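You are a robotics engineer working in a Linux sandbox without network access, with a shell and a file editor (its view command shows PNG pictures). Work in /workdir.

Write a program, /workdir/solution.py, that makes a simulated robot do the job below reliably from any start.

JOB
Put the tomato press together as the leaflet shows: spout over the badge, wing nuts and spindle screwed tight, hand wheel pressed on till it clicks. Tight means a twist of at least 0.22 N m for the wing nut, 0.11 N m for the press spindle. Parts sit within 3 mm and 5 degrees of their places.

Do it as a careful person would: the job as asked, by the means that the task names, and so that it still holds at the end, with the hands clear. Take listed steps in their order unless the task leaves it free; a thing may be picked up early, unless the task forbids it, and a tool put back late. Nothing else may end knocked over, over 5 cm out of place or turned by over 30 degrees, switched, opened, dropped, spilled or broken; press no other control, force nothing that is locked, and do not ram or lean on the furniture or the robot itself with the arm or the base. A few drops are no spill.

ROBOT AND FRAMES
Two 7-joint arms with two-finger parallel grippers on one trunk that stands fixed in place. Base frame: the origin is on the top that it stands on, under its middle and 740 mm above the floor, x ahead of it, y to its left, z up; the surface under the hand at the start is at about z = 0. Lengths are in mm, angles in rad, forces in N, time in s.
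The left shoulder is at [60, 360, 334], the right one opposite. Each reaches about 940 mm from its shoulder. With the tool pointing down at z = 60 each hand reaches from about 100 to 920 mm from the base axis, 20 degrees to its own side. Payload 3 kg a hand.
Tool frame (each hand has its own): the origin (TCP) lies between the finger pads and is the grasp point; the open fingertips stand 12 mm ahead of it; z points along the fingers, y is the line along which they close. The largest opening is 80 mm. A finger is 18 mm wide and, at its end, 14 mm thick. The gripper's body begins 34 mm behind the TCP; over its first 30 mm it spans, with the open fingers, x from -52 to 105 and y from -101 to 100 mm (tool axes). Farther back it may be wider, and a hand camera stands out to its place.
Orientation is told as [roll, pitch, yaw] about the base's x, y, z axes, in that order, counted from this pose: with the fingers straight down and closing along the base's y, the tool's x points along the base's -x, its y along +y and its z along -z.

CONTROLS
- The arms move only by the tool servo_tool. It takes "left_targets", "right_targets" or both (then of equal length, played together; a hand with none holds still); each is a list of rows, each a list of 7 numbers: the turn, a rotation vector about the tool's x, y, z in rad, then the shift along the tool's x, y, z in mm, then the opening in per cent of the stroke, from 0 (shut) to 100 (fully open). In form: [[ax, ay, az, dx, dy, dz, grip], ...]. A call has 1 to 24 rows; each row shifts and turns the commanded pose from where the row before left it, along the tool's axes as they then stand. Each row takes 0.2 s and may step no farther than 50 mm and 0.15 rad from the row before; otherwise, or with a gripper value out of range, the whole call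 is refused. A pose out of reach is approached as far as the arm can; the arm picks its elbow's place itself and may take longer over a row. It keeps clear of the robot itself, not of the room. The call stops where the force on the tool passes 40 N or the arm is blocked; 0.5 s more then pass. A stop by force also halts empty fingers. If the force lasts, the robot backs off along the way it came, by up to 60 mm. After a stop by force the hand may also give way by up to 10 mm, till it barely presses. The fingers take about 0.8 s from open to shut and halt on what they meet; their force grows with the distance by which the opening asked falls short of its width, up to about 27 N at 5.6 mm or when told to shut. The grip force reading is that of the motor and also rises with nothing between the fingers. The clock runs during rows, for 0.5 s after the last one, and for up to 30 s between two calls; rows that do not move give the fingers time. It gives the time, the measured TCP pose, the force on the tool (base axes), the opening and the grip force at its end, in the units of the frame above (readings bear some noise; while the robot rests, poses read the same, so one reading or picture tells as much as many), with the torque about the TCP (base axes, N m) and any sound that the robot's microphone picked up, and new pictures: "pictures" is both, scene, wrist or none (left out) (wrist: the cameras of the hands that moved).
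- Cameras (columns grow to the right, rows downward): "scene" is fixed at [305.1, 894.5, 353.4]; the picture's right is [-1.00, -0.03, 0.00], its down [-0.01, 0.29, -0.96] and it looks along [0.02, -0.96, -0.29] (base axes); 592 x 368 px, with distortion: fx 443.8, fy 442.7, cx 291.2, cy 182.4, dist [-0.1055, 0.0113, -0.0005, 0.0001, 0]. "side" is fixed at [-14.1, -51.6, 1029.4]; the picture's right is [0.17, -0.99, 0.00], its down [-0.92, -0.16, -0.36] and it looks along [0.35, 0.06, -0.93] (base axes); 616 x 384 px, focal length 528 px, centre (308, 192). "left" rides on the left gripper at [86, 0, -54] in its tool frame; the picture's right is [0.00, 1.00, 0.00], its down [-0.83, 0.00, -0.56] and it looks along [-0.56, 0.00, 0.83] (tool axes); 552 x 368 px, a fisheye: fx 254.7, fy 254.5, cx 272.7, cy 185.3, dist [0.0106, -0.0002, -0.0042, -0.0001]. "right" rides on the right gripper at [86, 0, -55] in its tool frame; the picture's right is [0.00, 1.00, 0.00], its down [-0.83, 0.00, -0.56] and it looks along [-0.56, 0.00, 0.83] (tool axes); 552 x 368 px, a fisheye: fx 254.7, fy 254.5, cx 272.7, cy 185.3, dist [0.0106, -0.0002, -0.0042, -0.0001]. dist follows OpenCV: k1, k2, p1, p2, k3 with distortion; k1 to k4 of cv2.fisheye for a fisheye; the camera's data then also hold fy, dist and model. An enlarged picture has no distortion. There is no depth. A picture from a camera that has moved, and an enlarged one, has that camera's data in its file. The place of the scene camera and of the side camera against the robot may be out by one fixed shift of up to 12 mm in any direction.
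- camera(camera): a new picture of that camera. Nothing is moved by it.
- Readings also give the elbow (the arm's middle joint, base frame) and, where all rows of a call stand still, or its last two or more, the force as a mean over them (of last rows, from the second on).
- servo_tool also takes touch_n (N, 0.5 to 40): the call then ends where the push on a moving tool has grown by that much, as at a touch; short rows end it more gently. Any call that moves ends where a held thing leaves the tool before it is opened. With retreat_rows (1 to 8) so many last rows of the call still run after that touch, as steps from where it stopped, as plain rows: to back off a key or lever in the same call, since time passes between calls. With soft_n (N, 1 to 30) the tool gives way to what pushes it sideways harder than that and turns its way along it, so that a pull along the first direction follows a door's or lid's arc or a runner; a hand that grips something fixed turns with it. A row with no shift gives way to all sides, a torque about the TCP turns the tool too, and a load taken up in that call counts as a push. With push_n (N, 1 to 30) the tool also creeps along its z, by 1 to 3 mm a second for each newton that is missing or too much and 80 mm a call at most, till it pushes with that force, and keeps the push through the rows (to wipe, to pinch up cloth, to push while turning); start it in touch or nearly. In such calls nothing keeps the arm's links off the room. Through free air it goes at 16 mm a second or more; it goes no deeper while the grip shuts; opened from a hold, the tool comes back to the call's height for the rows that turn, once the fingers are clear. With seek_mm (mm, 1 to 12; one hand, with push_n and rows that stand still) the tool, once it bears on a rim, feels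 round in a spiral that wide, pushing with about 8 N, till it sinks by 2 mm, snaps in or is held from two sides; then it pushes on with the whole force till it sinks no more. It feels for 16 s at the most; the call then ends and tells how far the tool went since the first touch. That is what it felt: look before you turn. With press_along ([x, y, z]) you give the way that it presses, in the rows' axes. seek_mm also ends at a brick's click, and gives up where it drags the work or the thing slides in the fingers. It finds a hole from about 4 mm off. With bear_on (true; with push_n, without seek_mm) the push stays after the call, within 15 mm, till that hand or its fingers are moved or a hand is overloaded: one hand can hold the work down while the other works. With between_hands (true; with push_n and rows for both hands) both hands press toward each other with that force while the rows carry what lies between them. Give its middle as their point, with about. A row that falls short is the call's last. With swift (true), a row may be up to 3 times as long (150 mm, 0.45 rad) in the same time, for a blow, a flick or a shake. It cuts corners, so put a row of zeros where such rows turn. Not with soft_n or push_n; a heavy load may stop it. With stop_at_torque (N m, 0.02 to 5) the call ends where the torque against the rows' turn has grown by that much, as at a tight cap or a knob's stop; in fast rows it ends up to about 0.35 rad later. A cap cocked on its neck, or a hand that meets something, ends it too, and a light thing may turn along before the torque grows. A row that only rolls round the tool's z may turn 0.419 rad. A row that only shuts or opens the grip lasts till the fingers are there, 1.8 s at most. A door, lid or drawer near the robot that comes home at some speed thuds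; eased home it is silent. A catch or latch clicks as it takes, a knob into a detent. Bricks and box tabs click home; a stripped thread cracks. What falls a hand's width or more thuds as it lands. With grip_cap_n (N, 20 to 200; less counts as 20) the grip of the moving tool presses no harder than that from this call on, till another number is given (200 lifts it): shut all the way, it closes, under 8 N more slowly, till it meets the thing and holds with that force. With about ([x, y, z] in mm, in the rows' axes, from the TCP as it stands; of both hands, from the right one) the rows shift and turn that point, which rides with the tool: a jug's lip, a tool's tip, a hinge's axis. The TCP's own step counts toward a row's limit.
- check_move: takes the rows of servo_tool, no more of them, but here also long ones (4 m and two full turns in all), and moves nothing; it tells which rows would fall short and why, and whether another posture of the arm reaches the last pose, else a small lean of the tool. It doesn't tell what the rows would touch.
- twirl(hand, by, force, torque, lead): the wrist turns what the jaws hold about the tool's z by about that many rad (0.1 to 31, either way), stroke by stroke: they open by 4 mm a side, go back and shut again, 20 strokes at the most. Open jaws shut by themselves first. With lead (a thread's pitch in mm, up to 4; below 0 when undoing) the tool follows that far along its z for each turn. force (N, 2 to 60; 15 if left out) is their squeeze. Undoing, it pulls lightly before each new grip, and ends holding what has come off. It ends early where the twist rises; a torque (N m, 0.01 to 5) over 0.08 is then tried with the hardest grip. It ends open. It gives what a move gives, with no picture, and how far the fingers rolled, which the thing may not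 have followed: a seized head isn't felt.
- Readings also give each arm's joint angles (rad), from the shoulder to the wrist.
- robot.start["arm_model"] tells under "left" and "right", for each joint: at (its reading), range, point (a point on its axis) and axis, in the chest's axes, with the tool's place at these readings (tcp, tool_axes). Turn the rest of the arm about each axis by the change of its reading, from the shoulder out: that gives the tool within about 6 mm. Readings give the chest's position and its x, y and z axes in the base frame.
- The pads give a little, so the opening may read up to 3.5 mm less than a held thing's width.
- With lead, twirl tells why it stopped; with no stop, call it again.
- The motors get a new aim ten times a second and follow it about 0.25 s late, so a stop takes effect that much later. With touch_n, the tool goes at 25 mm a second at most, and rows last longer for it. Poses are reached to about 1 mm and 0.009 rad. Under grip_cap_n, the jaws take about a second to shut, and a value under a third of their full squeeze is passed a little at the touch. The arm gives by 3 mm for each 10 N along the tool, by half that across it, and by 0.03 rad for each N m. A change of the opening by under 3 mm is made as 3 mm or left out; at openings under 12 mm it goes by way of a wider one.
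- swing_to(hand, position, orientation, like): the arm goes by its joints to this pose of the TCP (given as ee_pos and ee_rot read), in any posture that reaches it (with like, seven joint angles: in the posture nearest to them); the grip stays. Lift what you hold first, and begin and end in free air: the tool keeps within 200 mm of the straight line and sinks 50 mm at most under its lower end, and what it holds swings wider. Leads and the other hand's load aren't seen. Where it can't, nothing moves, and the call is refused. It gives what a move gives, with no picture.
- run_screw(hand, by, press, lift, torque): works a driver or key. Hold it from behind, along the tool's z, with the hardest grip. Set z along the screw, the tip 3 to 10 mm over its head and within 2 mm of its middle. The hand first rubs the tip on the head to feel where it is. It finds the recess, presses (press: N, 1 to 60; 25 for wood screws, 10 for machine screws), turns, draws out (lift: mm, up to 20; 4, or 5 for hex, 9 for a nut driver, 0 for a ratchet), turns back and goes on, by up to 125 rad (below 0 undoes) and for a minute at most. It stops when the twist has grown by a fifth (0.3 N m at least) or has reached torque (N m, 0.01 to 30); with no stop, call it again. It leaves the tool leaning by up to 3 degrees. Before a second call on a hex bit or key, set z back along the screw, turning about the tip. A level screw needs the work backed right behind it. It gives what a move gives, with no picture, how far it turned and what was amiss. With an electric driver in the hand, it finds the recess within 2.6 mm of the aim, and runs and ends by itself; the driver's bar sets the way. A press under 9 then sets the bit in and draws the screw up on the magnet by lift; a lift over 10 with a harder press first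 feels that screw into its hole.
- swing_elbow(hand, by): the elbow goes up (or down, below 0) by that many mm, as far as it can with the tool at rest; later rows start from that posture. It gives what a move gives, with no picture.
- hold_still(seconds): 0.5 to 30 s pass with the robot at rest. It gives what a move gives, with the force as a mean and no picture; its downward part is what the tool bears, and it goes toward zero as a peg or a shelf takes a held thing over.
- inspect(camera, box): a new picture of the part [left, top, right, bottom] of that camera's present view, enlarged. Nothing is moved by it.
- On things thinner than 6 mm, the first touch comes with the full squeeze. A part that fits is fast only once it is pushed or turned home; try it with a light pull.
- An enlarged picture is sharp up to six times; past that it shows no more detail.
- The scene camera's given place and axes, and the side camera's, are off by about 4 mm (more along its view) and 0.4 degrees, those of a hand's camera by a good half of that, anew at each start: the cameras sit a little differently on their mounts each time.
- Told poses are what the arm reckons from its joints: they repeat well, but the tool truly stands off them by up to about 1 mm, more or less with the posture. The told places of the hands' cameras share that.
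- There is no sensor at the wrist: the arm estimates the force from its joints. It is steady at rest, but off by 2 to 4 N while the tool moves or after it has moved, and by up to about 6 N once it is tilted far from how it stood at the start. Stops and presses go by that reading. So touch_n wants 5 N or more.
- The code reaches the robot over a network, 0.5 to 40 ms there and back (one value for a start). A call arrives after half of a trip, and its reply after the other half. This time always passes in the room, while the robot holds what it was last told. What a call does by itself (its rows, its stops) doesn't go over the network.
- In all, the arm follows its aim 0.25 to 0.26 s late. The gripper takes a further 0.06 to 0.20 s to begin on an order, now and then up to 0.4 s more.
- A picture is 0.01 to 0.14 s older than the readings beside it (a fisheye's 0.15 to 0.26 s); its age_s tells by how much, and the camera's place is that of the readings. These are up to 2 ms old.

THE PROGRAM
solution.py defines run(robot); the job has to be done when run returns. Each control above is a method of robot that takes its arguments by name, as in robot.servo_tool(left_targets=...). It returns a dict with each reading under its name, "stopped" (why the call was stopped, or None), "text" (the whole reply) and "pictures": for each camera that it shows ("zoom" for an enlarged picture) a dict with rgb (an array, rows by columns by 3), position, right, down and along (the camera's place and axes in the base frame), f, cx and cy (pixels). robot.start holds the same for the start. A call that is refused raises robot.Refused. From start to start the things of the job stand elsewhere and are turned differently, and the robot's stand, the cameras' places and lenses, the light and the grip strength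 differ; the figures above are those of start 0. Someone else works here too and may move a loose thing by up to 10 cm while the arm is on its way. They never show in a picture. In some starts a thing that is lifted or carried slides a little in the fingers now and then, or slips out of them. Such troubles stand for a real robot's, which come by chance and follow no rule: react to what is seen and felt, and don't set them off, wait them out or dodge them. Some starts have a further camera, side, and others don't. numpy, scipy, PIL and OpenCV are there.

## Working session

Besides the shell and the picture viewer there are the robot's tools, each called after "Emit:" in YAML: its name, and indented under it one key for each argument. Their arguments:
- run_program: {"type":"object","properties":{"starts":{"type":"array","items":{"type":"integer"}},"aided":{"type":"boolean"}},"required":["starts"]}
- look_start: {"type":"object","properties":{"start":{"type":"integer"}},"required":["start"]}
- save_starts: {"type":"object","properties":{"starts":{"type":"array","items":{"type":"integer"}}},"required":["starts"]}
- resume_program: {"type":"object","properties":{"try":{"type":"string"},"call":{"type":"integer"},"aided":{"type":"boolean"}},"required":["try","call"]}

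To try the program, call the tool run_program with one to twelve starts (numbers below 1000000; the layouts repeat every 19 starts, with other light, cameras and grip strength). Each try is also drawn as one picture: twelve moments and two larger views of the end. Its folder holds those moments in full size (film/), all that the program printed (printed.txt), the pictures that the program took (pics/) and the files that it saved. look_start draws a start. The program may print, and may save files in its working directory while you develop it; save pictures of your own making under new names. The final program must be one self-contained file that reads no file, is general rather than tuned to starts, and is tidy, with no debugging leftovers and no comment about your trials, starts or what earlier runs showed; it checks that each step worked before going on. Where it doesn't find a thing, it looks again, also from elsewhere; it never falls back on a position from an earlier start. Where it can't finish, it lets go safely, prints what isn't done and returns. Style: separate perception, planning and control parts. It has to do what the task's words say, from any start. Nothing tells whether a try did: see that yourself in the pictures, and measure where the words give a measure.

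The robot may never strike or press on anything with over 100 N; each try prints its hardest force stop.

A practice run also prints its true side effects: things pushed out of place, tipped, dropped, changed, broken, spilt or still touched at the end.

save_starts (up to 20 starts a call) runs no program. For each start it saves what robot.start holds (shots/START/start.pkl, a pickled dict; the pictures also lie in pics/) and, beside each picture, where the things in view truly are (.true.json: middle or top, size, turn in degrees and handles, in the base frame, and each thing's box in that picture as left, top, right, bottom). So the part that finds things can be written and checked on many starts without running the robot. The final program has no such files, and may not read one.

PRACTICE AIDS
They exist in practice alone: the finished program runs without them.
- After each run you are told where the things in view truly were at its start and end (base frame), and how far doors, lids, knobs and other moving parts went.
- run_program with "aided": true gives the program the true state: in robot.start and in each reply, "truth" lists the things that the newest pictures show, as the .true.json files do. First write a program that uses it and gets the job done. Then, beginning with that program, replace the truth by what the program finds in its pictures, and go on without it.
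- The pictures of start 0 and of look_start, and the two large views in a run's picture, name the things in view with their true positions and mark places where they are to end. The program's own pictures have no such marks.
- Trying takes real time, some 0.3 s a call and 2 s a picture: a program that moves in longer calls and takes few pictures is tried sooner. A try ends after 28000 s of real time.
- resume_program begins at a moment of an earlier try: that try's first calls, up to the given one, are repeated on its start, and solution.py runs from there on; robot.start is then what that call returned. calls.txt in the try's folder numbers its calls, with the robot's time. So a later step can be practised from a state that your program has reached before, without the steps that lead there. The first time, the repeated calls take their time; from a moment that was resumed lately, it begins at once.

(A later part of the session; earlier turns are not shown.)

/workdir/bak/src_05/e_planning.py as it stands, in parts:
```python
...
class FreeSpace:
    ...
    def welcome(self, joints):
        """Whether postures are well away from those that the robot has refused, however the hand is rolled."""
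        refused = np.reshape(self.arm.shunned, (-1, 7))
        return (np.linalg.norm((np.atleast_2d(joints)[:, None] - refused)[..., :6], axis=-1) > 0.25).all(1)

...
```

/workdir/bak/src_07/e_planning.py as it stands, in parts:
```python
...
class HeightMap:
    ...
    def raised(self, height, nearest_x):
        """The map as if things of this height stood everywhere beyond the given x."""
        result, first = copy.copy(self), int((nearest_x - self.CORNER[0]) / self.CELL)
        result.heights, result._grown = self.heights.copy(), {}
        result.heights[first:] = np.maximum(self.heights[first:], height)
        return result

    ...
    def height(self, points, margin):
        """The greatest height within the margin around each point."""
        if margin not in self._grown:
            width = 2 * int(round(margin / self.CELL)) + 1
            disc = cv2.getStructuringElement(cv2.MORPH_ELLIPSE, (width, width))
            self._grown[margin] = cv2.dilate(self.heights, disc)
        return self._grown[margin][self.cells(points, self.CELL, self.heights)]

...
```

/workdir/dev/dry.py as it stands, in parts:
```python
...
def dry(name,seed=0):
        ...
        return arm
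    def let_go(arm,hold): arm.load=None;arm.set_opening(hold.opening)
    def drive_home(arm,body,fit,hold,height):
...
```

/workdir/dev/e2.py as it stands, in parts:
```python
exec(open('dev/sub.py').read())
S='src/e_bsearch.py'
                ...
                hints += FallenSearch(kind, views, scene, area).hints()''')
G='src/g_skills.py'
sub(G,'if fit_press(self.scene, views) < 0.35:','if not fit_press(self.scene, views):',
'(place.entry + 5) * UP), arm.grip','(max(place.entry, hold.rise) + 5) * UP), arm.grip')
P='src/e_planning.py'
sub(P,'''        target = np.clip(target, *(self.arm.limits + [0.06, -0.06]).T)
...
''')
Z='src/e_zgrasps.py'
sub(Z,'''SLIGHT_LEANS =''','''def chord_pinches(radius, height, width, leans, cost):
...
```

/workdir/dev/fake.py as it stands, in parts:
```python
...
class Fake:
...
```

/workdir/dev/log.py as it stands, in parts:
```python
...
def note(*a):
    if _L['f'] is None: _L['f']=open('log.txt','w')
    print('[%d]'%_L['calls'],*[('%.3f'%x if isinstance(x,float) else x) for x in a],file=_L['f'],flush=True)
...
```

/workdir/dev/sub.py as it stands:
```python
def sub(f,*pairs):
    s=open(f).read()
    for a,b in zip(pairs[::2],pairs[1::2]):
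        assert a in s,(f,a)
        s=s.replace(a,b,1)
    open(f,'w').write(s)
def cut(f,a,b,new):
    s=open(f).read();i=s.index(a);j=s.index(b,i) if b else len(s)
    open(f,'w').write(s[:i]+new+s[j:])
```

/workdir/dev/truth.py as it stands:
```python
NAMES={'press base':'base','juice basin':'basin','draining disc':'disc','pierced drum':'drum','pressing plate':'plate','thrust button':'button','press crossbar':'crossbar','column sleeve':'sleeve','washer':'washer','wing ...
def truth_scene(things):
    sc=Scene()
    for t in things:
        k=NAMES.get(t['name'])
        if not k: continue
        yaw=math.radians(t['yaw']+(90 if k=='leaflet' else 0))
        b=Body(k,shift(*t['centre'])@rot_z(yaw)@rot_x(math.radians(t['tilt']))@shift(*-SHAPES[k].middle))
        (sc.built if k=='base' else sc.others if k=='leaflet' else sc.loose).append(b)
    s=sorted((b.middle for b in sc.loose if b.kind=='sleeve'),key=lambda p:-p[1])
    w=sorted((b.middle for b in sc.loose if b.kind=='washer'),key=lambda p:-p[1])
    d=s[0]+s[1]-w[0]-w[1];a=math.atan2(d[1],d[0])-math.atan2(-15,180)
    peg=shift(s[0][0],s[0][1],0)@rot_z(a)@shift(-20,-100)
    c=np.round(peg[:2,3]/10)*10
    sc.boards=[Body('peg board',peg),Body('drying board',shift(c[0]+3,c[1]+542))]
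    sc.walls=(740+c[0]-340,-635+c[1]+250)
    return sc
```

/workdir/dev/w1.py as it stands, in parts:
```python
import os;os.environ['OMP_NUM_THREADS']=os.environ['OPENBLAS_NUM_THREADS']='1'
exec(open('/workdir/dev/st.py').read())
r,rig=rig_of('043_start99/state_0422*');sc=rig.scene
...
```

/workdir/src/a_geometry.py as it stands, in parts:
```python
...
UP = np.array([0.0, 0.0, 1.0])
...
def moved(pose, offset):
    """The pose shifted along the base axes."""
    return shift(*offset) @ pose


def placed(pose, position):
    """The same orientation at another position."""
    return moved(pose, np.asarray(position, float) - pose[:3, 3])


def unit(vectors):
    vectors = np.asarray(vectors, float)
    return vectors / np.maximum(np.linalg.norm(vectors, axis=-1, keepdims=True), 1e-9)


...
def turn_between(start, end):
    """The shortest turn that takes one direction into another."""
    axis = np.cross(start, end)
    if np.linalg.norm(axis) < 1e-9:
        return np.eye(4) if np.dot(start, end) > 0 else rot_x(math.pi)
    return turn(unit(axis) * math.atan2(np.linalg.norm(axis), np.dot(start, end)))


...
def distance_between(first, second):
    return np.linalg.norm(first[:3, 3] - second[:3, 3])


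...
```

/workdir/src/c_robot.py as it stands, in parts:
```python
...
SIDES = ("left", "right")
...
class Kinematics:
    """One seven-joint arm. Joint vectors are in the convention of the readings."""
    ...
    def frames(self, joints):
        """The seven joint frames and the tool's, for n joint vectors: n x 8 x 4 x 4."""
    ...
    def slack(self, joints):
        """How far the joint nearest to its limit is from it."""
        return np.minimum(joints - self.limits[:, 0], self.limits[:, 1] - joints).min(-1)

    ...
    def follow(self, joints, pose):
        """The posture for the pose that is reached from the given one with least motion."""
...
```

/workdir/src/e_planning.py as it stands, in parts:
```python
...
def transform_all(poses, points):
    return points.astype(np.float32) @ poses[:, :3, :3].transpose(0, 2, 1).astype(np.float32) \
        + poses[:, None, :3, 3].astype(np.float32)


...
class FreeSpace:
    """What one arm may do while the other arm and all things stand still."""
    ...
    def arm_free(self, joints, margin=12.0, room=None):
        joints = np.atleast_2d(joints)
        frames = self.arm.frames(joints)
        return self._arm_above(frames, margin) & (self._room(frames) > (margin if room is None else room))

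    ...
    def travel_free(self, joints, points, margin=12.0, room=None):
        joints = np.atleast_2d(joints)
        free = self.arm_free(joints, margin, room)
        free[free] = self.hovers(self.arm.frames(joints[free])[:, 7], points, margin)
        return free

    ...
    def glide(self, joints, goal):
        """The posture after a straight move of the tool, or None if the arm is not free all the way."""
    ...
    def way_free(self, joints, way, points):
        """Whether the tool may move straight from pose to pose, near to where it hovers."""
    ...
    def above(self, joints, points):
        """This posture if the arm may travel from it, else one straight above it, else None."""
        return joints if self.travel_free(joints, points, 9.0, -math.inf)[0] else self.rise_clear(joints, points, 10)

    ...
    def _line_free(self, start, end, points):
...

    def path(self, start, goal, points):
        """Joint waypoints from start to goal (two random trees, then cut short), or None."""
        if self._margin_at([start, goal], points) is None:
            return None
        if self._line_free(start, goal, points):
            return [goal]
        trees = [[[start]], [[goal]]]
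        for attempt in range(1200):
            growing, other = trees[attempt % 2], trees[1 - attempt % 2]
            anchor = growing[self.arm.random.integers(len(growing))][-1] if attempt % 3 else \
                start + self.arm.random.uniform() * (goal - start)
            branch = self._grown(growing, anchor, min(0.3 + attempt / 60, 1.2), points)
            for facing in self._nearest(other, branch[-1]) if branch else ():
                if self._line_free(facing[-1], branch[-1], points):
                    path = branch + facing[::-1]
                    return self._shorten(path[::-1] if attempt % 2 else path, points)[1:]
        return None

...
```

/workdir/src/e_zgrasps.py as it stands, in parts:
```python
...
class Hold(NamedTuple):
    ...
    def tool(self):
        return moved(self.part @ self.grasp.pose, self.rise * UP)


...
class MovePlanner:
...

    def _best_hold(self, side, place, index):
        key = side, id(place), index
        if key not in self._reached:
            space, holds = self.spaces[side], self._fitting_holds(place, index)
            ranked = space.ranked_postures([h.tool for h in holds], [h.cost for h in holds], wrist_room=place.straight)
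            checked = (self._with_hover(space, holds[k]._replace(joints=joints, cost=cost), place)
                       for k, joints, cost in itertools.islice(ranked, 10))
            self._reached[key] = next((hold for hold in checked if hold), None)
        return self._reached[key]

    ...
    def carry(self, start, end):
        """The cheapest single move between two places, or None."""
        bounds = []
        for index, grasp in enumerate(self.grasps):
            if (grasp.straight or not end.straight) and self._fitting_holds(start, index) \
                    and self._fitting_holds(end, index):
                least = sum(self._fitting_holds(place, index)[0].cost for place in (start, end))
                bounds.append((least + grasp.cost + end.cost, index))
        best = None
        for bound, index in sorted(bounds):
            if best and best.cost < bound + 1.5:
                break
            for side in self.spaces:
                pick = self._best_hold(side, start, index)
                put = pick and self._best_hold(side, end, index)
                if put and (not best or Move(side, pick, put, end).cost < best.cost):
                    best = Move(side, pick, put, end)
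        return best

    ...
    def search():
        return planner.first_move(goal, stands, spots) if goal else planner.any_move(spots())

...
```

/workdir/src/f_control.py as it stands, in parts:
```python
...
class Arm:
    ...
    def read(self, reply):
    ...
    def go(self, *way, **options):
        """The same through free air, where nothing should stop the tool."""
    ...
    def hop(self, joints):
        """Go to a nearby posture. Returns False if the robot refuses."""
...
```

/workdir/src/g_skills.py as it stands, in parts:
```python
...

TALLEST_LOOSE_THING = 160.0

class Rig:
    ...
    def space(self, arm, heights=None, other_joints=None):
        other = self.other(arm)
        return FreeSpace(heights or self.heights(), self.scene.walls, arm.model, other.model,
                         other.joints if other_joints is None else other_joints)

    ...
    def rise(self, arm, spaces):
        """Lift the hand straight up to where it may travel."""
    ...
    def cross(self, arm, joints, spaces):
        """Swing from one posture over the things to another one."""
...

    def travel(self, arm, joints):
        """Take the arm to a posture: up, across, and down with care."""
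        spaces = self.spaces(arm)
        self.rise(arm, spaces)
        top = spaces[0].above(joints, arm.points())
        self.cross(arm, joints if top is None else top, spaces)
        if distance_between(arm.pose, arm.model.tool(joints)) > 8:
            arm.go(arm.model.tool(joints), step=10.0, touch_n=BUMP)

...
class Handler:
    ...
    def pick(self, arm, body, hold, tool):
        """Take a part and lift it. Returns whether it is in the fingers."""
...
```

```bash
cd /workdir && grep -H "TROUBLE" runs/0*/log.txt | grep -v slipped | sed 's/runs\///;s/\/log.txt:/ /' | cut -c1-150 | head -70; grep -h "examine" runs/04*/log.txt | python3 -c "
import sys,re,numpy as np
for l in sys.stdin:
    m=re.search(r'moved \[([^\]]*)\]',l)
    if m:
        v=np.array(m[1].split(),float)
        if np.linalg.norm(v)>12: print(l.strip()[:150])
" | head -30; sed -n 1,110p src/a_geometry.py
```

```text
033_start23 [721] TROUBLE the right arm finds no way to where it is needed
033_start23 [875] TROUBLE the spindle is not where it was
033_start23 [935] TROUBLE no way was found to take the spindle to its place
033_start23 [967] TROUBLE no way was found to take the spindle to its place
033_start23 [1007] TROUBLE the spindle is not where it was
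033_start23 [1047] TROUBLE the spindle is not where it was
034_start23 [891] TROUBLE the fingers did not close on the nut as they should
034_start23 [956] TROUBLE the press is not where it was
034_start23 [999] TROUBLE the press is not where it was
037_start38 [693] TROUBLE the left arm finds no way to where it is needed
037_start38 [737] TROUBLE the left arm finds no way to where it is needed
037_start38 [779] TROUBLE the left arm finds no way to where it is needed
037_start38 [819] TROUBLE the left hand did not get where it was sent (out of reach)
037_start38 [859] TROUBLE the left hand did not get where it was sent (out of reach)
037_start38 [899] TROUBLE the left hand did not get where it was sent (out of reach)
037_start38 [941] TROUBLE the left arm finds no way to where it is needed
037_start38 [982] TROUBLE the left hand did not get where it was sent (out of reach)
037_start38 [1022] TROUBLE the left hand did not get where it was sent (out of reach)
037_start39 [163] TROUBLE the left arm finds no way to where it is needed
037_start39 [169] TROUBLE the left arm finds no way to where it is needed
037_start39 [301] TROUBLE the plate is not where it was
037_start39 [859] TROUBLE the right arm finds no way to where it is needed
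037_start39 [866] TROUBLE the right arm finds no way to where it is needed
037_start39 [873] TROUBLE the right arm was stopped: stopped (right hand): the arm was blocked (hand on something outside); the commanded pose is now 
037_start39 [875] TROUBLE the right arm was stopped: stopped (right hand): the arm was blocked; the commanded pose is now the measured one
037_start39 [1300] TROUBLE no nut is to be seen
037_start39 [1392] TROUBLE no nut is to be seen
037_start39 [1481] TROUBLE no nut is to be seen
037_start39 [1572] TROUBLE no nut is to be seen
037_start39 [1661] TROUBLE no nut is to be seen
037_start39 [1753] TROUBLE no nut is to be seen
037_start39 [1842] TROUBLE no nut is to be seen
037_start39 [1934] TROUBLE no nut is to be seen
037_start41 [177] TROUBLE the drum is not where it was
037_start41 [592] TROUBLE the right arm finds no way to where it is needed
037_start41 [599] TROUBLE the right arm finds no way to where it is needed
037_start41 [606] TROUBLE the right arm was stopped: stopped (right hand): the arm was blocked (hand on something outside); the commanded pose is now 
037_start41 [608] TROUBLE the right arm was stopped: stopped (right hand): the arm was blocked; the commanded pose is now the measured one
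037_start41 [610] TROUBLE the right arm was stopped: stopped (right hand): the arm was blocked (hand on something outside); the commanded pose is now 
037_start41 [612] TROUBLE the right arm was stopped: stopped (right hand): the arm was blocked; the commanded pose is now the measured one
037_start41 [614] TROUBLE the right arm was stopped: stopped (right hand): the arm was blocked (hand on something outside); the commanded pose is now 
037_start41 [616] TROUBLE the right arm was stopped: stopped (right hand): the arm was blocked (hand on something outside); the commanded pose is now 
037_start41 [618] TROUBLE the right arm was stopped: stopped (right hand): the arm was blocked (hand on something outside); the commanded pose is now 
037_start43 [633] TROUBLE the fingers met something on their way to the washer
037_start43 [852] TROUBLE no way was found to take the nut to its place
037_start43 [886] TROUBLE no way was found to take the nut to its place
037_start43 [917] TROUBLE no way was found to take the nut to its place
037_start43 [950] TROUBLE no way was found to take the nut to its place
037_start43 [981] TROUBLE no way was found to take the nut to its place
037_start43 [1014] TROUBLE no way was found to take the nut to its place
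037_start43 [1045] TROUBLE no way was found to take the nut to its place
037_start43 [1078] TROUBLE no way was found to take the nut to its place
037_start43 [1109] TROUBLE no way was found to take the nut to its place
038_start48 [325] TROUBLE no way was found to take the button to its place
038_start55 [498] TROUBLE the right arm finds no way to where it is needed
038_start55 [498] TROUBLE the right arm finds no way to where it is needed
038_start55 [498] TROUBLE the right arm finds no way to where it is needed
038_start55 [498] TROUBLE the right arm finds no way to where it is needed
038_start55 [498] TROUBLE the right arm finds no way to where it is needed
038_start55 [498] TROUBLE the right arm finds no way to where it is needed
038_start55 [498] TROUBLE the right arm finds no way to where it is needed
038_start55 [498] TROUBLE the right arm finds no way to where it is needed
038_start55 [498] TROUBLE the right arm finds no way to where it is needed
038_start57 [767] TROUBLE the fingers met something on their way to the washer
038_start57 [849] TROUBLE the right hand did not get where it was sent (out of reach)
038_start57 [927] TROUBLE the right hand did not get where it was sent (out of reach)
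038_start57 [966] TROUBLE the right hand did not get where it was sent (out of reach)
038_start57 [1005] TROUBLE the right hand did not get where it was sent (out of reach)
038_start57 [1043] TROUBLE the right hand did not get where it was sent (out of reach)
038_start57 [1082] TROUBLE the right hand did not get where it was sent (out of reach)
[532] examine sleeve [ 450.52 -235.30   11.44] 1.522 moved [  9.84 -26.26  -8.15] 0.504
[574] examine sleeve [ 451.39 -244.73    5.80] 1.666 moved [  3.02 -13.78  -1.55] 0.529
[617] examine sleeve [ 453.24 -230.16   17.74] 1.883 moved [ 1.50 11.94 15.61] 0.529
[628] examine sleeve [ 451.20 -211.82   12.93] 1.381 moved [-2.03 18.35 -4.80] 0.579
[670] examine sleeve [ 452.38 -227.59    8.26] 1.323 moved [  1.76 -18.02   4.98] 0.550
[713] examine sleeve [ 452.54 -210.24   18.15] 1.274 moved [ 1.44 21.13 15.33] 0.587
[726] examine sleeve [ 449.92 -185.12    6.34] 1.527 moved [ -2.62  25.12 -11.81] 0.634
[769] examine sleeve [ 451.45 -181.86   63.24] 0.000 moved [ 1.27  0.86 60.03] 0.427
[813] examine sleeve [ 449.89 -173.40   11.38] 1.563 moved [-0.27  8.99  8.09] 0.374
[854] examine sleeve [ 453.49 -214.99   17.53] 1.862 moved [  5.72 -12.55  10.24] 0.540
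[869] examine sleeve [ 450.95 -231.99    4.32] 1.574 moved [ -2.54 -17.00 -13.21] 0.675
[911] examine sleeve [ 450.81 -260.97    3.93] 1.335 moved [ -0.57 -29.10   2.05] 0.612
[954] examine sleeve [ 450.27 -243.49   18.37] 1.309 moved [-1.81 26.48 16.10] 0.732
[966] examine sleeve [ 450.48 -213.71    5.62] 1.612 moved [  0.21  29.78 -12.75] 0.704
[1051] examine sleeve [ 451.80 -205.21   65.11] 0.000 moved [ 0.81 10.39 61.80] 0.423
[336] examine plate [253.58 268.60  41.89] 0.000 moved [33.03  8.82  1.89] 0.118
[342] examine plate [278.95 285.12  39.70] 0.000 moved [12.55 16.06 -0.30] 0.034
[727] examine washer [ 370.36 -155.84    5.16] 0.000 moved [ 7.51 11.44 -4.34] 0.638
[813] examine washer [ 370.31 -155.86    5.41] 0.000 moved [ 7.45 11.42 -4.09] 0.616
[899] examine washer [ 351.17 -163.67   10.09] 0.000 moved [-11.72   3.46   0.59] 0.481
[985] examine washer [ 370.46 -155.83    5.53] 0.000 moved [ 7.64 11.28 -3.97] 0.625
[1071] examine washer [ 369.58 -155.34    3.80] 0.000 moved [ 6.81 12.01 -5.70] 0.600
[1157] examine washer [ 373.08 -158.52   10.29] 0.000 moved [10.31  8.66  0.79] 0.605
[228] examine drum [388.87 236.23  42.60] 0.000 moved [-33.23 -18.22   1.80] 0.210
[676] examine nut [ 206.14 -324.40    7.33] 1.602 moved [-12.64 -12.98  -1.90] 0.799
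[857] examine nut [ 297.37 -186.12   15.89] 1.553 moved [-7.99 13.13  0.02] 0.837
[1168] examine spindle [ 440.66 -133.47   10.86] 1.577 moved [  0.66 -13.65  -0.94] 0.638
[1996] examine spindle [440.09 -12.24  11.06] 1.571 moved [ 0.09 17.69 -0.55] 0.655
[2041] examine spindle [440.13 -10.28  10.79] 1.573 moved [ 0.13 19.85 -0.83] 0.661
[1685] examine wheel [327.61 -50.39 157.84] 3.142 moved [  0.30   0.56 -28.71] 0.186
import copy
import functools
import itertools
import math
import time
from collections import Counter
from typing import NamedTuple

import cv2
import numpy as np
from scipy.spatial.transform import Rotation


# ======================================================================================
# Geometry: rigid transforms (4 x 4 matrices, mm) and simple solids
# ======================================================================================

UP = np.array([0.0, 0.0, 1.0])


def shift(x=0.0, y=0.0, z=0.0):
    pose = np.eye(4)
    pose[:3, 3] = x, y, z
    return pose


def turn(vector):
    pose = np.eye(4)
    pose[:3, :3] = cv2.Rodrigues(np.asarray(vector, float))[0]
    return pose


def rot_x(angle):
    return turn([angle, 0.0, 0.0])


def rot_y(angle):
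    return turn([0.0, angle, 0.0])


def rot_z(angle):
    return turn([0.0, 0.0, angle])


def inverse(pose):
    return np.linalg.inv(pose)


def apply(pose, points):
    return np.asarray(points, float) @ pose[:3, :3].T + pose[:3, 3]


def moved(pose, offset):
    """The pose shifted along the base axes."""
    return shift(*offset) @ pose


def placed(pose, position):
    """The same orientation at another position."""
    return moved(pose, np.asarray(position, float) - pose[:3, 3])


def unit(vectors):
    vectors = np.asarray(vectors, float)
    return vectors / np.maximum(np.linalg.norm(vectors, axis=-1, keepdims=True), 1e-9)


def rotation_vector(pose):
    return Rotation.from_matrix(pose[:3, :3]).as_rotvec()


def turn_between(start, end):
    """The shortest turn that takes one direction into another."""
    axis = np.cross(start, end)
    if np.linalg.norm(axis) < 1e-9:
        return np.eye(4) if np.dot(start, end) > 0 else rot_x(math.pi)
    return turn(unit(axis) * math.atan2(np.linalg.norm(axis), np.dot(start, end)))


def tilt_of(pose):
    return math.acos(np.clip(pose[2, 2], -1.0, 1.0))


def yaw_of(pose):
    return math.atan2(pose[1, 0], pose[0, 0])


def upright(pose, height=0.0, direction=UP):
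    """The pose with its z axis turned into a direction, about the point at this height on that axis."""
    turned = turn_between(pose[:3, 2], direction) @ pose
    return moved(turned, apply(pose - turned, (0, 0, height)))


def wrap(angle, period=2 * math.pi):
    return (angle + period / 2) % period - period / 2


def angle_between(first, second):
    """The turn from one pose to another."""
    return np.linalg.norm(rotation_vector(inverse(first) @ second))


def distance_between(first, second):
    return np.linalg.norm(first[:3, 3] - second[:3, 3])


def circle_of(count):
    return np.arange(count) * 2 * math.pi / count
```

```bash
cd /workdir && cat src/c_robot.py
```

```text
# ======================================================================================
# Robot model: arm kinematics and the space that arm and hand take up
# ======================================================================================

SIDES = ("left", "right")
TOOL_DOWN = np.diag([-1.0, 1.0, -1.0, 1.0])
FULL_GAP = 80.0
FINGER_TIP = 12.0
CAMERA_MOUNT = shift(86.0, 0.0, -54.0) @ rot_y(-0.5986) @ rot_z(math.pi / 2)

HAND = Shape(
    profile_xz([(-21, -34), (-32, -100), (32, -100), (21, -34)], 104),
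    box(-36, 36, -104, 104, -150, -100),
    box(-52, -25, -25, 25, -98, -56),
    cylinder(47, -150, -100),
    box(-16, 16, -16, 16, -30, 1, CAMERA_MOUNT),
    profile_xz([(28, -104), (90, -76), (84, -64), (28, -88)], 7),
)
FINGER = Shape(
    box(-9, 9, 0, 14, -8, FINGER_TIP),
    Prism([(2, -8), (15, -34), (27, -34), (14, -8)], -10.5, 10.5,
          np.array([[0.0, 0, 1, 0], [1, 0, 0, 0], [0, 1, 0, 0], [0, 0, 0, 1]])),
)
TRUNK = Shape(cylinder(60, 0, 80), box(-40, 90, -26, 26, 0, 125))
PALM = box(-24, 24, -70, 70, -36, -32).surface(5.0)


def finger_frames(gap):
    return [shift(y=gap / 2), rot_z(math.pi) @ shift(y=gap / 2)]


def pose_from_reading(position, angles):
    pose = shift(*position)
    pose[:3, :3] = Rotation.from_euler("xyz", angles).as_matrix()
    return pose @ TOOL_DOWN


def angles_of(pose):
    return Rotation.from_matrix((pose @ TOOL_DOWN)[:3, :3]).as_euler("xyz")


class Kinematics:
    """One seven-joint arm. Joint vectors are in the convention of the readings."""

    LINKS = [(0, 0, 0), (0, 0, -1), (0, 316, 1), (82.5, 0, 1), (-82.5, 384, -1), (0, 0, 1), (88, 0, 1)]
    TOOL_LENGTH = 207.0
    BALL_RADIUS = 62.0
    # Balls that cover the links: (frame, x, y, z); frame 7 is the tool's.
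    BALLS = np.array([
        (1, 0, 0, -65), (1, 0, 0, 65), (1, 0, -80, 0), (1, 0, -160, 0),
        (2, 0, 0, -80), (2, 40, 25, -35), (3, 0, 0, -52), (3, 0, 0, 52), (3, -45, 45, 25),
        (4, 0, 0, -270), (4, 0, 15, -200), (4, 0, 50, -130), (4, 0, 62, -60), (4, 0, 68, 0),
        (5, 0, 0, 0), (5, 88, 18, 0), (7, 0, 0, -150),
    ], float)
    HAND_BALLS = np.array([(0, y, z) for y in (-72, -25, 25, 72) for z in (-66, -115)]
                          + [(85, 0, -70), (0, -28, -12), (0, 28, -12)], float)
    HAND_BALL_RADIUS = 38.0
    HAND_CORNERS = np.array([(x, y, -36) for x in (-16, 16) for y in (-102, -50, 50, 102)]
                            + [(-52, 0, -60), (112, -16, -70), (112, 16, -70), (99, 0, -44)], float)
    FINGER_CORNERS = np.array([(x, y, FINGER_TIP) for x in (-9, 9) for y in (-54, 54)], float)

    def __init__(self, side, start):
        model = start["arm_model"][side]
        self.side = side
        self.shoulder = np.array(model["point"][0]) + start["chest position"]
        self.limits = np.array(model["range"])
        mirror = -1.0 if side == "left" else 1.0
        self.signs = np.array([mirror, 1, mirror, -1, mirror, -1, mirror])
        self.offsets = np.array([0, 0, 0, 0, 0, math.pi, mirror * math.pi / 4])
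        self.stroke_start = self.limits[6].mean() - mirror * math.pi / 2
        self.shunned = []    # postures that the robot has refused, each with a distance to keep from it
        self.random = np.random.default_rng(0)
        self.owners = self.BALLS[:, 0].astype(int)
        self.centres = self.BALLS[:, 1:].copy()
        self.centres[np.isin(self.owners, (2, 4)), 1] *= mirror
        self.centres[self.owners == 3, 2] *= mirror
        self.flange = shift(z=self.TOOL_LENGTH) @ rot_z(math.pi - mirror * math.pi / 4)

    def frames(self, joints):
        """The seven joint frames and the tool's, for n joint vectors: n x 8 x 4 x 4."""
        angles = np.atleast_2d(joints) * self.signs + self.offsets
        frame, frames = shift(*self.shoulder), []
        for (a, d, quarter), angle in zip(self.LINKS, angles.T):
            spin = np.tile(np.eye(4), (len(angle), 1, 1))
            spin[:, 0, 0] = spin[:, 1, 1] = np.cos(angle)
            spin[:, 1, 0], spin[:, 0, 1] = np.sin(angle), -np.sin(angle)
            frame = frame @ (shift(x=a) @ rot_x(quarter * math.pi / 2) @ shift(z=d)) @ spin
            frames.append(frame)
        return np.stack(frames + [frame @ self.flange], 1)

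    def tool(self, joints):
        return self.frames(joints)[0, 7]

    def balls(self, frames):
        """Centres of the arm's balls and of the hand's."""
        owner = frames[:, self.owners]
        arm = np.einsum("nkij,kj->nki", owner[..., :3, :3], self.centres) + owner[..., :3, 3]
        hand = self.HAND_BALLS @ frames[:, 7, :3, :3].transpose(0, 2, 1) + frames[:, 7, None, :3, 3]
        return arm, hand

    def shun(self, joints):
        """Keep away from a posture; the farther, the more postures near it are shunned already."""
        earlier = sum(np.linalg.norm((joints - other)[:6]) < radius + 0.5 for other, radius in self.shunned)
        self.shunned.append((joints, 0.3 + 0.25 * earlier))

    def welcome(self, joints):
        """Whether postures are clear of the shunned ones, however the hand is rolled."""
        clear = [np.linalg.norm((np.atleast_2d(joints) - other)[:, :6], axis=1) > radius for other, radius in self.shunned]
        return np.all([np.ones(len(np.atleast_2d(joints)), bool), *clear], axis=0)

    def slack(self, joints):
        """How far the joint nearest to its limit is from it."""
        return np.minimum(joints - self.limits[:, 0], self.limits[:, 1] - joints).min(-1)

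    def postures(self, poses, samples=81):
        """All postures for the tool poses, sampled over the last joint: (pose index, joints)."""
        wrist_frames = np.asarray(poses) @ inverse(self.flange)
        index = np.repeat(np.arange(len(wrist_frames)), samples)
        q7 = np.tile(np.linspace(-2.8, 2.8, samples), len(wrist_frames))
        frame = wrist_frames[index]
        x6 = frame[:, :3, 0] * np.cos(q7)[:, None] - frame[:, :3, 1] * np.sin(q7)[:, None]
        y6 = -frame[:, :3, 2]
        span = frame[:, :3, 3] - 88 * x6 - self.shoulder
        a, b = 316 * 384 - 82.5 ** 2, -82.5 * 700
        with np.errstate(invalid="ignore"):
            cosine = ((span ** 2).sum(1) - 2 * 82.5 ** 2 - 316 ** 2 - 384 ** 2) / 2 / math.hypot(a, b)
            q4 = math.atan2(b, a) - np.arccos(cosine)
            c4, s4 = np.cos(q4)[:, None], np.sin(q4)[:, None]
            across, along = 82.5 * c4 + 316 * s4 - 82.5, 316 * c4 - 82.5 * s4 + 384
            u, v = (span * x6).sum(1), (span * y6).sum(1)
            spread = np.arccos(along[:, 0] / np.hypot(u, v))
        found = []
        for branch in (-1, 1):
            q6 = (np.arctan2(u, v) + branch * spread) % (2 * math.pi)
            c6, s6 = np.cos(q6)[:, None], np.sin(q6)[:, None]
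            z5, x5 = s6 * x6 + c6 * y6, c6 * x6 - s6 * y6
            x4 = (span - along * z5) / across
            q5 = np.arctan2((x4 * np.cross(x6, y6)).sum(1), (x4 * x5).sum(1))
            x3, z3 = c4 * x4 - s4 * z5, s4 * x4 + c4 * z5
            for lean in (-1, 1):
                q2 = lean * np.arccos(np.clip(z3[:, 2], -1, 1))
                q1 = np.arctan2(lean * z3[:, 1], lean * z3[:, 0])
                c1, s1 = np.cos(q1), np.sin(q1)
                q3 = np.arctan2(x3[:, 1] * c1 - x3[:, 0] * s1,
                                (x3[:, 0] * c1 + x3[:, 1] * s1) * np.cos(q2) - x3[:, 2] * np.sin(q2))
                found.append(np.stack([q1, q2, q3, q4, q5, q6, q7], 1))
        joints = (np.concatenate(found) - self.offsets) * self.signs
        valid = self.slack(joints) > 0.03
        return np.tile(index, 4)[valid], joints[valid]

    def follow(self, joints, pose):
        """The posture for the pose that is reached from the given one with least motion."""
        joints = np.array(joints, float)
        for _ in range(12):
            frames = self.frames(joints)[0]
            tool = frames[7]
            error = np.r_[(pose[:3, 3] - tool[:3, 3]) / 300, rotation_vector(pose @ inverse(tool))]
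            if np.abs(error).max() < 3e-4:
                return joints
            axes = frames[:7, :3, 2] * self.signs[:, None]
            jacobian = np.c_[np.cross(axes, tool[:3, 3] - frames[:7, :3, 3]) / 300, axes].T
            joints += jacobian.T @ np.linalg.solve(jacobian @ jacobian.T + 1e-4 * np.eye(6), error)
        return None
```

```bash
cd /workdir && cat > dev/w2.py <<'EOF'
exec(open('/workdir/dev/st.py').read())
import re
r=Fake(0);K={s:Kinematics(s,r.start) for s in SIDES}
for f in sorted(glob.glob('runs/0[34]*/log.txt')):
    seen=[]
    for l in open(f):
        m=re.match(r'\[(\d+)\] refused (\w+) \[(.*?)\] \[(.*?)\]',l)
        if m:
            q=np.array(m[4].split(),float);T=K[m[2]].tool(q);p=T[:3,3].round()
            if not any(np.linalg.norm(p-s)<40 for s in seen): seen.append(p);print(f[5:17],m[1],m[2],p,round(T[2,2],2))
Z=[]
for f in glob.glob('runs/0[34]*/moves.txt'):
    for l in open(f):
        m=l.replace('[',' ').replace(']',' ').split()
        if m[1]=='swing': Z.append([float(x) for x in m[4:7]])
Z=np.array(Z);print(len(Z),np.percentile(Z[:,2],[0,1,2,5,10,50]));print(Z[np.argsort(Z[:,2])[:10]])
EOF
python3 dev/w2.py | tail -50; sed -n 150,175p runs/043_start99/moves.txt; grep -n swing runs/043_start99/calls.txt | sed -n 30,45p | cut -c1-200
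```

```text
033_start23/ 721 right [ 365.00 -216.00  244.00] -0.64
037_start38/ 688 left [ 226.00 -295.00   68.00] -1.0
037_start39/ 208 left [465.00  48.00 245.00] -0.77
039_start50/ 301 left [ 192.00 -257.00   70.00] -0.97
039_start50/ 854 right [221.00 -96.00 114.00] -0.97
039_start50/ 902 right [ 291.00 -112.00  131.00] -0.94
039_start53/ 327 left [ 231.00 -337.00   66.00] -0.97
041_start58/ 176 left [542.00 444.00 339.00] -0.08
041_start69/ 704 right [ 217.00 -100.00  112.00] -0.97
042_start81/ 1125 right [ 306.00 -247.00   91.00] -0.82
042_start81/ 1710 right [ 531.00 -128.00  253.00] -0.78
042_start81/ 1713 right [ 441.00 -173.00   74.00] -1.0
042_start82/ 293 right [ 510.00 -375.00  150.00] -0.9
042_start82/ 296 right [ 522.00 -196.00  198.00] -0.9
042_start82/ 615 right [ 446.00 -349.00  105.00] -0.99
042_start86/ 931 right [ 334.00 -159.00   82.00] -0.92
042_start87/ 74 left [563.00 592.00 241.00] -0.56
043_start106 1964 right [-114.00 -318.00  325.00] 0.22
043_start106 1973 right [  77.00 -261.00  656.00] 0.38
043_start106 1978 right [153.00 -77.00 577.00] 0.85
043_start106 1979 right [  50.00 -190.00  325.00] 0.07
043_start112 1559 right [ 399.00 -119.00  103.00] -0.93
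8705 [ 48.30  69.30  76.32 138.90 197.40 323.30]
[[ 422.40 -374.90   48.30]
 [ 440.40  325.90   48.70]
 [ 439.90 -142.10   52.00]
 [ 392.00  443.60   53.40]
 [ 353.30  799.50   54.60]
 [ 397.30  284.70   54.60]
 [ 453.90  369.60   55.30]
 [ 404.30  290.40   55.80]
 [ 344.30  403.90   57.00]
 [ 409.90 -368.40   57.50]]
292 swing l 0 [518.60 206.50 177.30] [-0.01  0.21  3.02] [ 0.17  0.01  0.14  2.58 -0.14  0.34 -2.82] [ 0.10 -0.60 -0.80] 79.6   
293 swing l 0 [543.30 344.50 111.80] [ 0.00  0.52 -3.14] [ 0.15  0.28 -0.12  2.71 -0.04 -0.36 -3.06] [ 2.60 -1.90 -0.60] 79.6   
294 servo l 3 [543.30 300.00 112.00] [ 0.00  0.52 -3.14] [ 0.36  0.29 -0.17  2.70  0.15 -0.35 -3.09] [ 2.10 -0.80 -2.70] 79.6   
297 servo l 3 [543.10 344.30 111.40] [ 0.00  0.52 -3.14] [ 0.17  0.28 -0.14  2.71 -0.05 -0.36 -3.05] [ 3.30 -1.30 -1.40] 79.6   
298 servo l 4 [583.50 413.40 111.70] [ 0.00  0.52 -3.14] [-0.18  0.34 -0.02  2.56 -0.37 -0.29 -2.96] [ 2.70 -1.00 -1.20] 79.6   
301 servo l 3 [543.90 345.40 111.50] [ 0.00  0.52 -3.14] [ 0.20  0.28 -0.18  2.71 -0.09 -0.36 -3.01] [ 3.50 -0.20 -2.00] 79.6   
302 servo l 1 [543.90 345.50 111.60] [ 0.00  0.52 -3.14] [ 0.20  0.28 -0.18  2.71 -0.09 -0.36 -3.01] [ 3.60 -0.40 -2.10] 79.6   
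303 swing l 0 [502.60 304.50 246.30] [ 0.05  0.31 -3.12] [ 0.17 -0.28 -0.05  2.74 -0.03  0.37 -2.98] [ 2.50 -2.00 -0.50] 79.6   
304 swing l 0 [371.30 290.10 356.30] [-0.00  0.12  3.14] [ 0.19 -0.85  0.04  2.77  0.01  1.10 -2.92] [ 3.30 -1.00 -1.10] 79.6   
308 swing l 0 [287.30 379.40 356.50] [-0.24  0.13 -0.10] [-0.27 -0.96  0.02  2.77  0.19  1.54 -0.37] [ 1.30  0.90 -1.70] 79.6   
312 swing l 0 [287.00 200.30 357.20] [0.24 0.13 0.10] [ 0.14 -0.80  0.44  2.62  0.16  1.51  0.48] [ 0.00  1.10 -1.10] 79.6   
316 swing l 0 [361.70 350.30 425.50] [0.09 0.09 0.33] [-0.23 -0.77  0.22  2.48  0.08  1.52  0.24] [-0.30 -0.40 -0.30] 79.6   
317 swing l 0 [324.50 540.50 486.00] [ 0.00 -0.00  0.60] [-0.60 -0.75  0.00  2.35 -0.00  1.54  0.00] [ 1.90 -0.50 -1.40] 79.6   
318 servo r 1 [ 379.90 -360.20  486.00] [0.00 0.00 0.00] [-0.00 -0.75  0.00  2.35  0.00  1.54 -0.00] [-1.20 -0.60  0.50] 79.9   
319 swing r 0 [ 399.20 -403.30  426.00] [-0.00  0.30 -0.39] [-0.14 -0.49 -0.02  2.28  0.06  1.64  0.23] [-1.70 -0.40  2.30] 79.9   
320 swing r 0 [ 481.30 -220.00  323.10] [-0.00  0.69  0.00] [-0.19  0.14  0.46  1.91  0.12  1.77  0.27] [-2.70  0.40  1.30] 79.9   
324 swing r 0 [ 382.70 -151.10  352.80] [-0.21  0.43 -0.08] [ 0.06 -0.23  0.45  2.20  0.14  1.62  0.48] [-0.90 -1.10  1.10] 79.9   
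325 swing r 0 [ 286.70 -130.80  356.60] [-0.24  0.13 -0.10] [ 0.30 -0.61  0.45  2.50  0.16  1.47  0.69] [-0.20  0.00  0.60] 79.9   
329 swing r 0 [ 286.70 -309.60  356.90] [0.24 0.13 0.09] [-0.07 -1.00  0.07  2.79  0.28  1.52 -0.15] [-0.80 -0.20  1.00] 79.9   
333 swing r 0 [ 474.10 -223.10  410.70] [-0.11  0.09  1.00] [ 0.27 -0.38  0.09  2.27 -0.12  1.26 -0.61] [0.40 0.50 3.00] 79.9   
334 swing r 0 [600.80  29.10 366.30] [-0.31  0.33  1.98] [ 0.58  0.23  0.14  1.75 -0.52  1.00 -1.07] [-0.30  1.10  1.80] 79.9   
335 swing r 0 [524.80 328.30 216.30] [-0.18  0.66  3.07] [ 0.94  0.85  0.14  1.23 -0.91  0.76 -1.54] [-0.50 -0.10  2.10] 79.9   
336 servo r 12 [525.30 330.10 106.00] [-0.19  0.66  3.06] [ 0.97  1.04  0.08  1.16 -0.98  0.65 -1.41] [0.10 0.90 1.80] 79.9 {'touch_n': 15.0}  
337 servo r 3 [547.60 291.80 106.00] [-0.20  0.66  3.06] [ 0.92  0.97  0.05  1.30 -1.02  0.56 -1.38] [-1.50  0.80  2.90] 79.9   
340 servo r 3 [525.80 329.40 106.30] [-0.19  0.66  3.06] [ 0.97  1.04  0.08  1.16 -0.98  0.65 -1.41] [-0.90 -0.20  2.80] 79.9   
341 servo r 4 [485.50 399.20 106.20] [-0.19  0.66  3.06] [ 1.08  1.31  0.13  0.68 -0.88  0.86 -1.54] [-0.80  0.40  2.20] 79.9   
171:171 253.8 s swing_to
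172:172 255.3 s swing_to
173:173 256.9 s swing_to
174:174 259.4 s swing_to
175:175 260.9 s swing_to
177:177 265.1 s swing_to
178:178 266.6 s swing_to
182:182 269.5 s swing_to
183:183 271.1 s swing_to
187:187 274.2 s swing_to
191:191 276.7 s swing_to
192:192 278.2 s swing_to
194:194 280.7 s swing_to
195:195 282.1 s swing_to
199:199 284.7 s swing_to
200:200 286.0 s swing_to
```

```bash
cd /workdir && cp -r src bak/src_10 && cat > dev/e3.py <<'EOF'
exec(open('dev/sub.py').read())
sub('src/e_planning.py','''    def path(self, start, goal, points):
''','''    def level_path(self, start, goal, points):
        """Joint waypoints from above the start to above the goal, on which the tool keeps low
        and tips no more than it must; or None."""
        first, last = self.arm.tool(start), self.arm.tool(goal)
        hops = int(max(distance_between(first, last) / 90, np.abs(goal - start)[:6].max() / 0.5,
                       abs(goal[6] - start[6]) / 1.2)) + 1
        shares = np.linspace(0, 1, 4 * hops + 1)
        line = start + shares[:, None] * (goal - start)
        for straightness, spare in itertools.product((1.0, 0.0), (0.0, 40.0)):
            poses = []
            for share, pose in zip(shares, self.arm.frames(line)[:, 7]):
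                between = first + share * (last - first)
                level = turn_between(pose[:3, :3] @ unit(between[2, :3]), UP) @ pose
                poses.append(placed(level, (pose + straightness * (between - pose))[:3, 3] * (1, 1, 0)))
            hands = transform_all(np.array(poses), points)
            heights = (self.heights.height(hands, 22.0) - hands[..., 2]).max(1) + 22 + spare
            heights[[0, -1]] = np.maximum(heights[[0, -1]], (first[2, 3], last[2, 3]))
            path = [self.arm.follow(line[k], moved(poses[k], heights[max(k - 3, 0):k + 4].max() * UP))
                    for k in range(0, len(line), 4)]
            if all(joints is not None for joints in path) and self._passable(start, path, goal, points):
                return path
        return None

    def _passable(self, start, path, goal, points):
        inner = np.array(path[1:-1]).reshape(-1, 7)
        if self.arm.slack(np.array(path)).min() < 0.03 or np.abs(np.diff(path, axis=0))[:, :6].max() > 0.8 \\
                or len(inner) and not (self.travel_free(inner, points) & self.arm.welcome(inner)).all():
            return False
        return all(self._line_free(*ends, points) for ends in zip(path, path[1:])) and \\
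            all(self.glide(end, self.arm.tool(top)) is not None for end, top in ((start, path[0]), (goal, path[-1])))

    def path(self, start, goal, points):
''')
sub('src/g_skills.py','TALLEST_LOOSE_THING = 160.0','TALLEST_LOOSE_THING, TALLEST_LOOSE_PART = 160.0, 72.0',
'''    def travel(self, arm, joints):
        """Take the arm to a posture: up, across, and down with care."""
        spaces = self.spaces(arm)
        self.rise(arm, spaces)
        top = spaces[0].above(joints, arm.points())
        self.cross(arm, joints if top is None else top, spaces)
''','''    def cross_low(self, arm, joints):
        """Take a load to above a posture, low and level. Returns whether the arm got there."""
        heights, points = self.heights(), arm.points()
        path = self.space(arm, heights.raised(TALLEST_LOOSE_PART, 100.0)).level_path(arm.joints, joints, points)
        note("level", path and [int(arm.model.tool(q)[2, 3]) for q in path])
        if path is None:
            return False
        arm.go(arm.model.tool(path[0]), step=20.0)
        for waypoint in path[1:]:
            if not arm.hop(waypoint):
                if not self.space(arm, heights).way_free(arm.joints, [arm.pose, arm.model.tool(waypoint)], points):
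                    return False
                arm.go(arm.model.tool(waypoint), step=25.0)
        return np.abs(arm.joints - path[-1]).max() < 0.2

    def travel(self, arm, joints):
        """Take the arm to a posture: up, across, and down with care."""
        if not (arm.load and self.cross_low(arm, joints)):
            spaces = self.spaces(arm)
            self.rise(arm, spaces)
            top = spaces[0].above(joints, arm.points())
            self.cross(arm, joints if top is None else top, spaces)
''')
sub('src/e_zgrasps.py','''    def _best_hold(self, side, place, index):
        key = side, id(place), index''','''    def _best_hold(self, side, place, index, near=None):
        key = side, id(place), index''',
'''[h.cost for h in holds], wrist_room=place.straight)''','''[h.cost for h in holds], near, place.straight)''',
'''put = pick and self._best_hold(side, end, index)''','''put = pick and self._best_hold(side, end, index, pick.joints)''')
EOF
python3 dev/e3.py && grep -n "^def note\|^def show" dev/*.py | head; sed -i 's/    def let_go(arm,hold): arm.load=None/    globals()["note"]=lambda *a: out.append("L>%s"%(max(a[1]) if a[1] else "NO")) if a[0]=="level" else None\n    def let_go(arm,hold): arm.load=None/' dev/dry.py
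(timeout 250 python3 dev/dry.py 3 7 > /tmp/d1.txt 2>&1 &) ; timeout 250 python3 dev/dry.py 11 0 ; sleep 3; cat /tmp/d1.txt
```

```text
dev/log.py:6:def note(*a):
dev/log.py:9:def show(views,items,others=()):
dev/p1.py:2:def note(*a): pass
dev/s3.py:15:def note(*a): NOTES.append(a)
dev/st.py:2:def note(*a): pass
dev/st.py:3:def show(*a): pass
dev/sv.py:2:def note(*a): pass
dev/vis.py:57:def note(*a): pass
dev/vis.py:58:def show(*a): pass
11 0 ok 44s L>NO L>117 disc:l45> L>NO L>238 L>NO L>193 L>277 L>285 L>192 L>204 L>204 L>117 nut:r45> L>218 L>NO nut:l75>!9 L>218 L>NO spin:r50> L>238 L>NO whee:r45> L>NO
0 0 ok 94s L>200 L>116 disc:l30> L>NO L>189 L>159 L>158 L>285 L>285 L>NO L>202 L>202 L>NO nut:l90> L>115 nut:r90> L>114 nut:r60> L>218 L>NO nut:r60>!10 L>217 L>109 spin:l90> L>NO spin:r60> L>NO L>NO
3 0 ok 35s L>NO L>168 L>157 L>159 L>NO L>285 L>285 L>192 L>204 L>202 L>157 nut:r60> L>217 L>NO nut:r60> L>217 L>108 spin:l90> L>130 spin:r60> L>235 L>244
7 0 ok 40s L>NO L>NO L>238 L>NO L>NO L>285 L>285 L>192 L>202 L>204 L>114 nut:r60> L>218 L>175 nut:l60>!9 L>217 L>NO spin:l90> L>NO spin:l75> L>238 L>244
```

```bash
cd /workdir && cat > dev/w3.py <<'EOF'
import sys
A=sys.argv[1:];sys.argv=sys.argv[:1]
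exec(open('/workdir/dev/dry.py').read())
old=FreeSpace._passable;oldl=FreeSpace.level_path;W=[]
def ps(self,start,path,goal,points):
    r=old(self,start,path,goal,points)
    inner=np.array(path[1:-1]).reshape(-1,7)
    W.append('ok' if r else 'slack' if self.arm.slack(np.array(path)).min()<.03 else 'jump' if np.abs(np.diff(path,axis=0))[:,:6].max()>.8 else 'room' if len(inner) and not self.arm_free(inner).all() else 'hov' if len(inner) and not self.travel_free(inner,points).all() else 'line%s'%[int(self._line_free(*e,points)) for e in zip(path,path[1:])])
    return r
def lp(self,start,goal,points):
    W.clear();r=oldl(self,start,goal,points)
    if r is None: sys.stdout.write('%s %s %s %s %s %s\n'%(self.arm.side,self.arm.tool(start)[:3,3].round(),self.arm.tool(goal)[:3,3].round(),start.round(1),goal.round(1),W))
    return r
FreeSpace._passable=ps;FreeSpace.level_path=lp
for a in A: dry(a)
EOF
(python3 dev/w3.py 7 > /tmp/d1.txt 2>&1 &) ; python3 dev/w3.py 11 | sed 's/\.00//g;s/  */ /g' ; sleep 1; sed 's/\.00//g;s/  */ /g' /tmp/d1.txt
```

```text
left [339 451 71] [198 116 200] [ 1.40 0.50 -1.40 2.90 1.30 0.50 -2.30] [ 0.30 -1 1 3 0.90 1.10 -0.50] ['slack']
left [305 480 74] [198 116 128] [ 1.50 0.60 -1.50 3 1.40 0.60 -0.30] [-0 0.30 1.20 2.60 2.60 -0.50 -0.40] ['slack', 'slack']
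right [209 294 122] [198 115 157] [ 1 0.60 0.30 1.90 0 0.50 -0.90] [ 0.40 0.20 0.80 2.50 0.30 0.40 -1.40] ['line[1, 1, 1]', 'line[1, 1, 1]', 'line[1, 1, 1]', 'line[1, 1, 1]']
left [ 222 -162 71] [ 208 -152 68] [ 0.70 0.50 0.50 2.30 0.10 0.40 -1.50] [ 1.10 0.70 0.50 2 -1.30 1.50 -0.40] ['room', 'room', 'room', 'room']
right [ 263 -179 91] [ 316 -164 113] [ 1 -0.10 -0 3 -1.20 0.80 -0.40] [ 0.20 0.20 0.20 2.50 0.50 1.20 -2.80] ['slack', 'slack', 'slack', 'slack']
right [ 293 -303 72] [ 307 -241 95] [-0.40 0.30 0.90 2.70 2.40 -0.40 -2.80] [0.20 0.10 0 2.60 0.40 1.10 0.20] ['slack']
right [ 305 -240 76] [198 116 244] [-0.30 0.30 0.90 2.60 2.40 -0.40 0] [ 0.50 -0.10 0.80 2.40 0.10 0.80 -2.40] ['slack']
11 0 ok 46s L>NO L>117 disc:l45> L>NO L>238 L>NO L>193 L>277 L>285 L>192 L>204 L>204 L>117 nut:r45> L>218 L>NO nut:l75>!9 L>218 L>NO spin:r50> L>238 L>NO whee:r45> L>NO
left [472 402 71] [285 59 201] [-0 0.20 -0.10 2.70 0.10 0.30 -2] [-1 0.80 1.90 2.70 -0.90 1 -3.60] ['jump', 'slack']
left [301 434 74] [285 59 88] [ 0.40 0.30 -0.90 2.70 -2.40 -0.30 1.40] [-0.60 0.50 1.30 2.70 -1 0.50 0.90] []
right [282 279 102] [285 59 157] [ 0.70 0.80 0.70 1.70 -0.60 0.90 -2.90] [ 0.50 0.10 0.60 2.50 -0.10 0.60 -3] ['room', 'room', 'room', 'room']
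left [ 250 -323 69] [286 58 161] [ 0.90 0.80 0.40 1.70 -0.10 0.50 -0.90] [ 0.50 -0.10 0.40 2.60 0.10 0.90 -3.10] ['line[1, 1, 1, 1, 1]', 'line[1, 1, 1, 1, 1]', 'line[1, 1, 1, 1, 1]', 'room']
left [ 237 -256 68] [ 305 -186 88] [ 1 0.70 0.30 1.80 -0.30 0.70 -0.80] [ 0.70 0.60 0.50 2 -0.40 0.60 -3.30] ['line[1, 1, 1]', 'line[1, 1, 1]', 'line[1, 1, 1]', 'line[1, 1, 1]']
left [ 305 -186 168] [ 357 -212 109] [ 1.50 0.30 -0.30 2.20 0.50 0.40 -0.80] [ 1.30 0.70 0 1.90 -1.60 1.20 -0.60] ['room', 'room', 'room', 'room']
7 0 ok 41s L>NO L>NO L>238 L>NO L>NO L>285 L>285 L>192 L>202 L>204 L>114 nut:r60> L>218 L>175 nut:l60>!9 L>217 L>NO spin:l90> L>NO spin:l75> L>238 L>244
```

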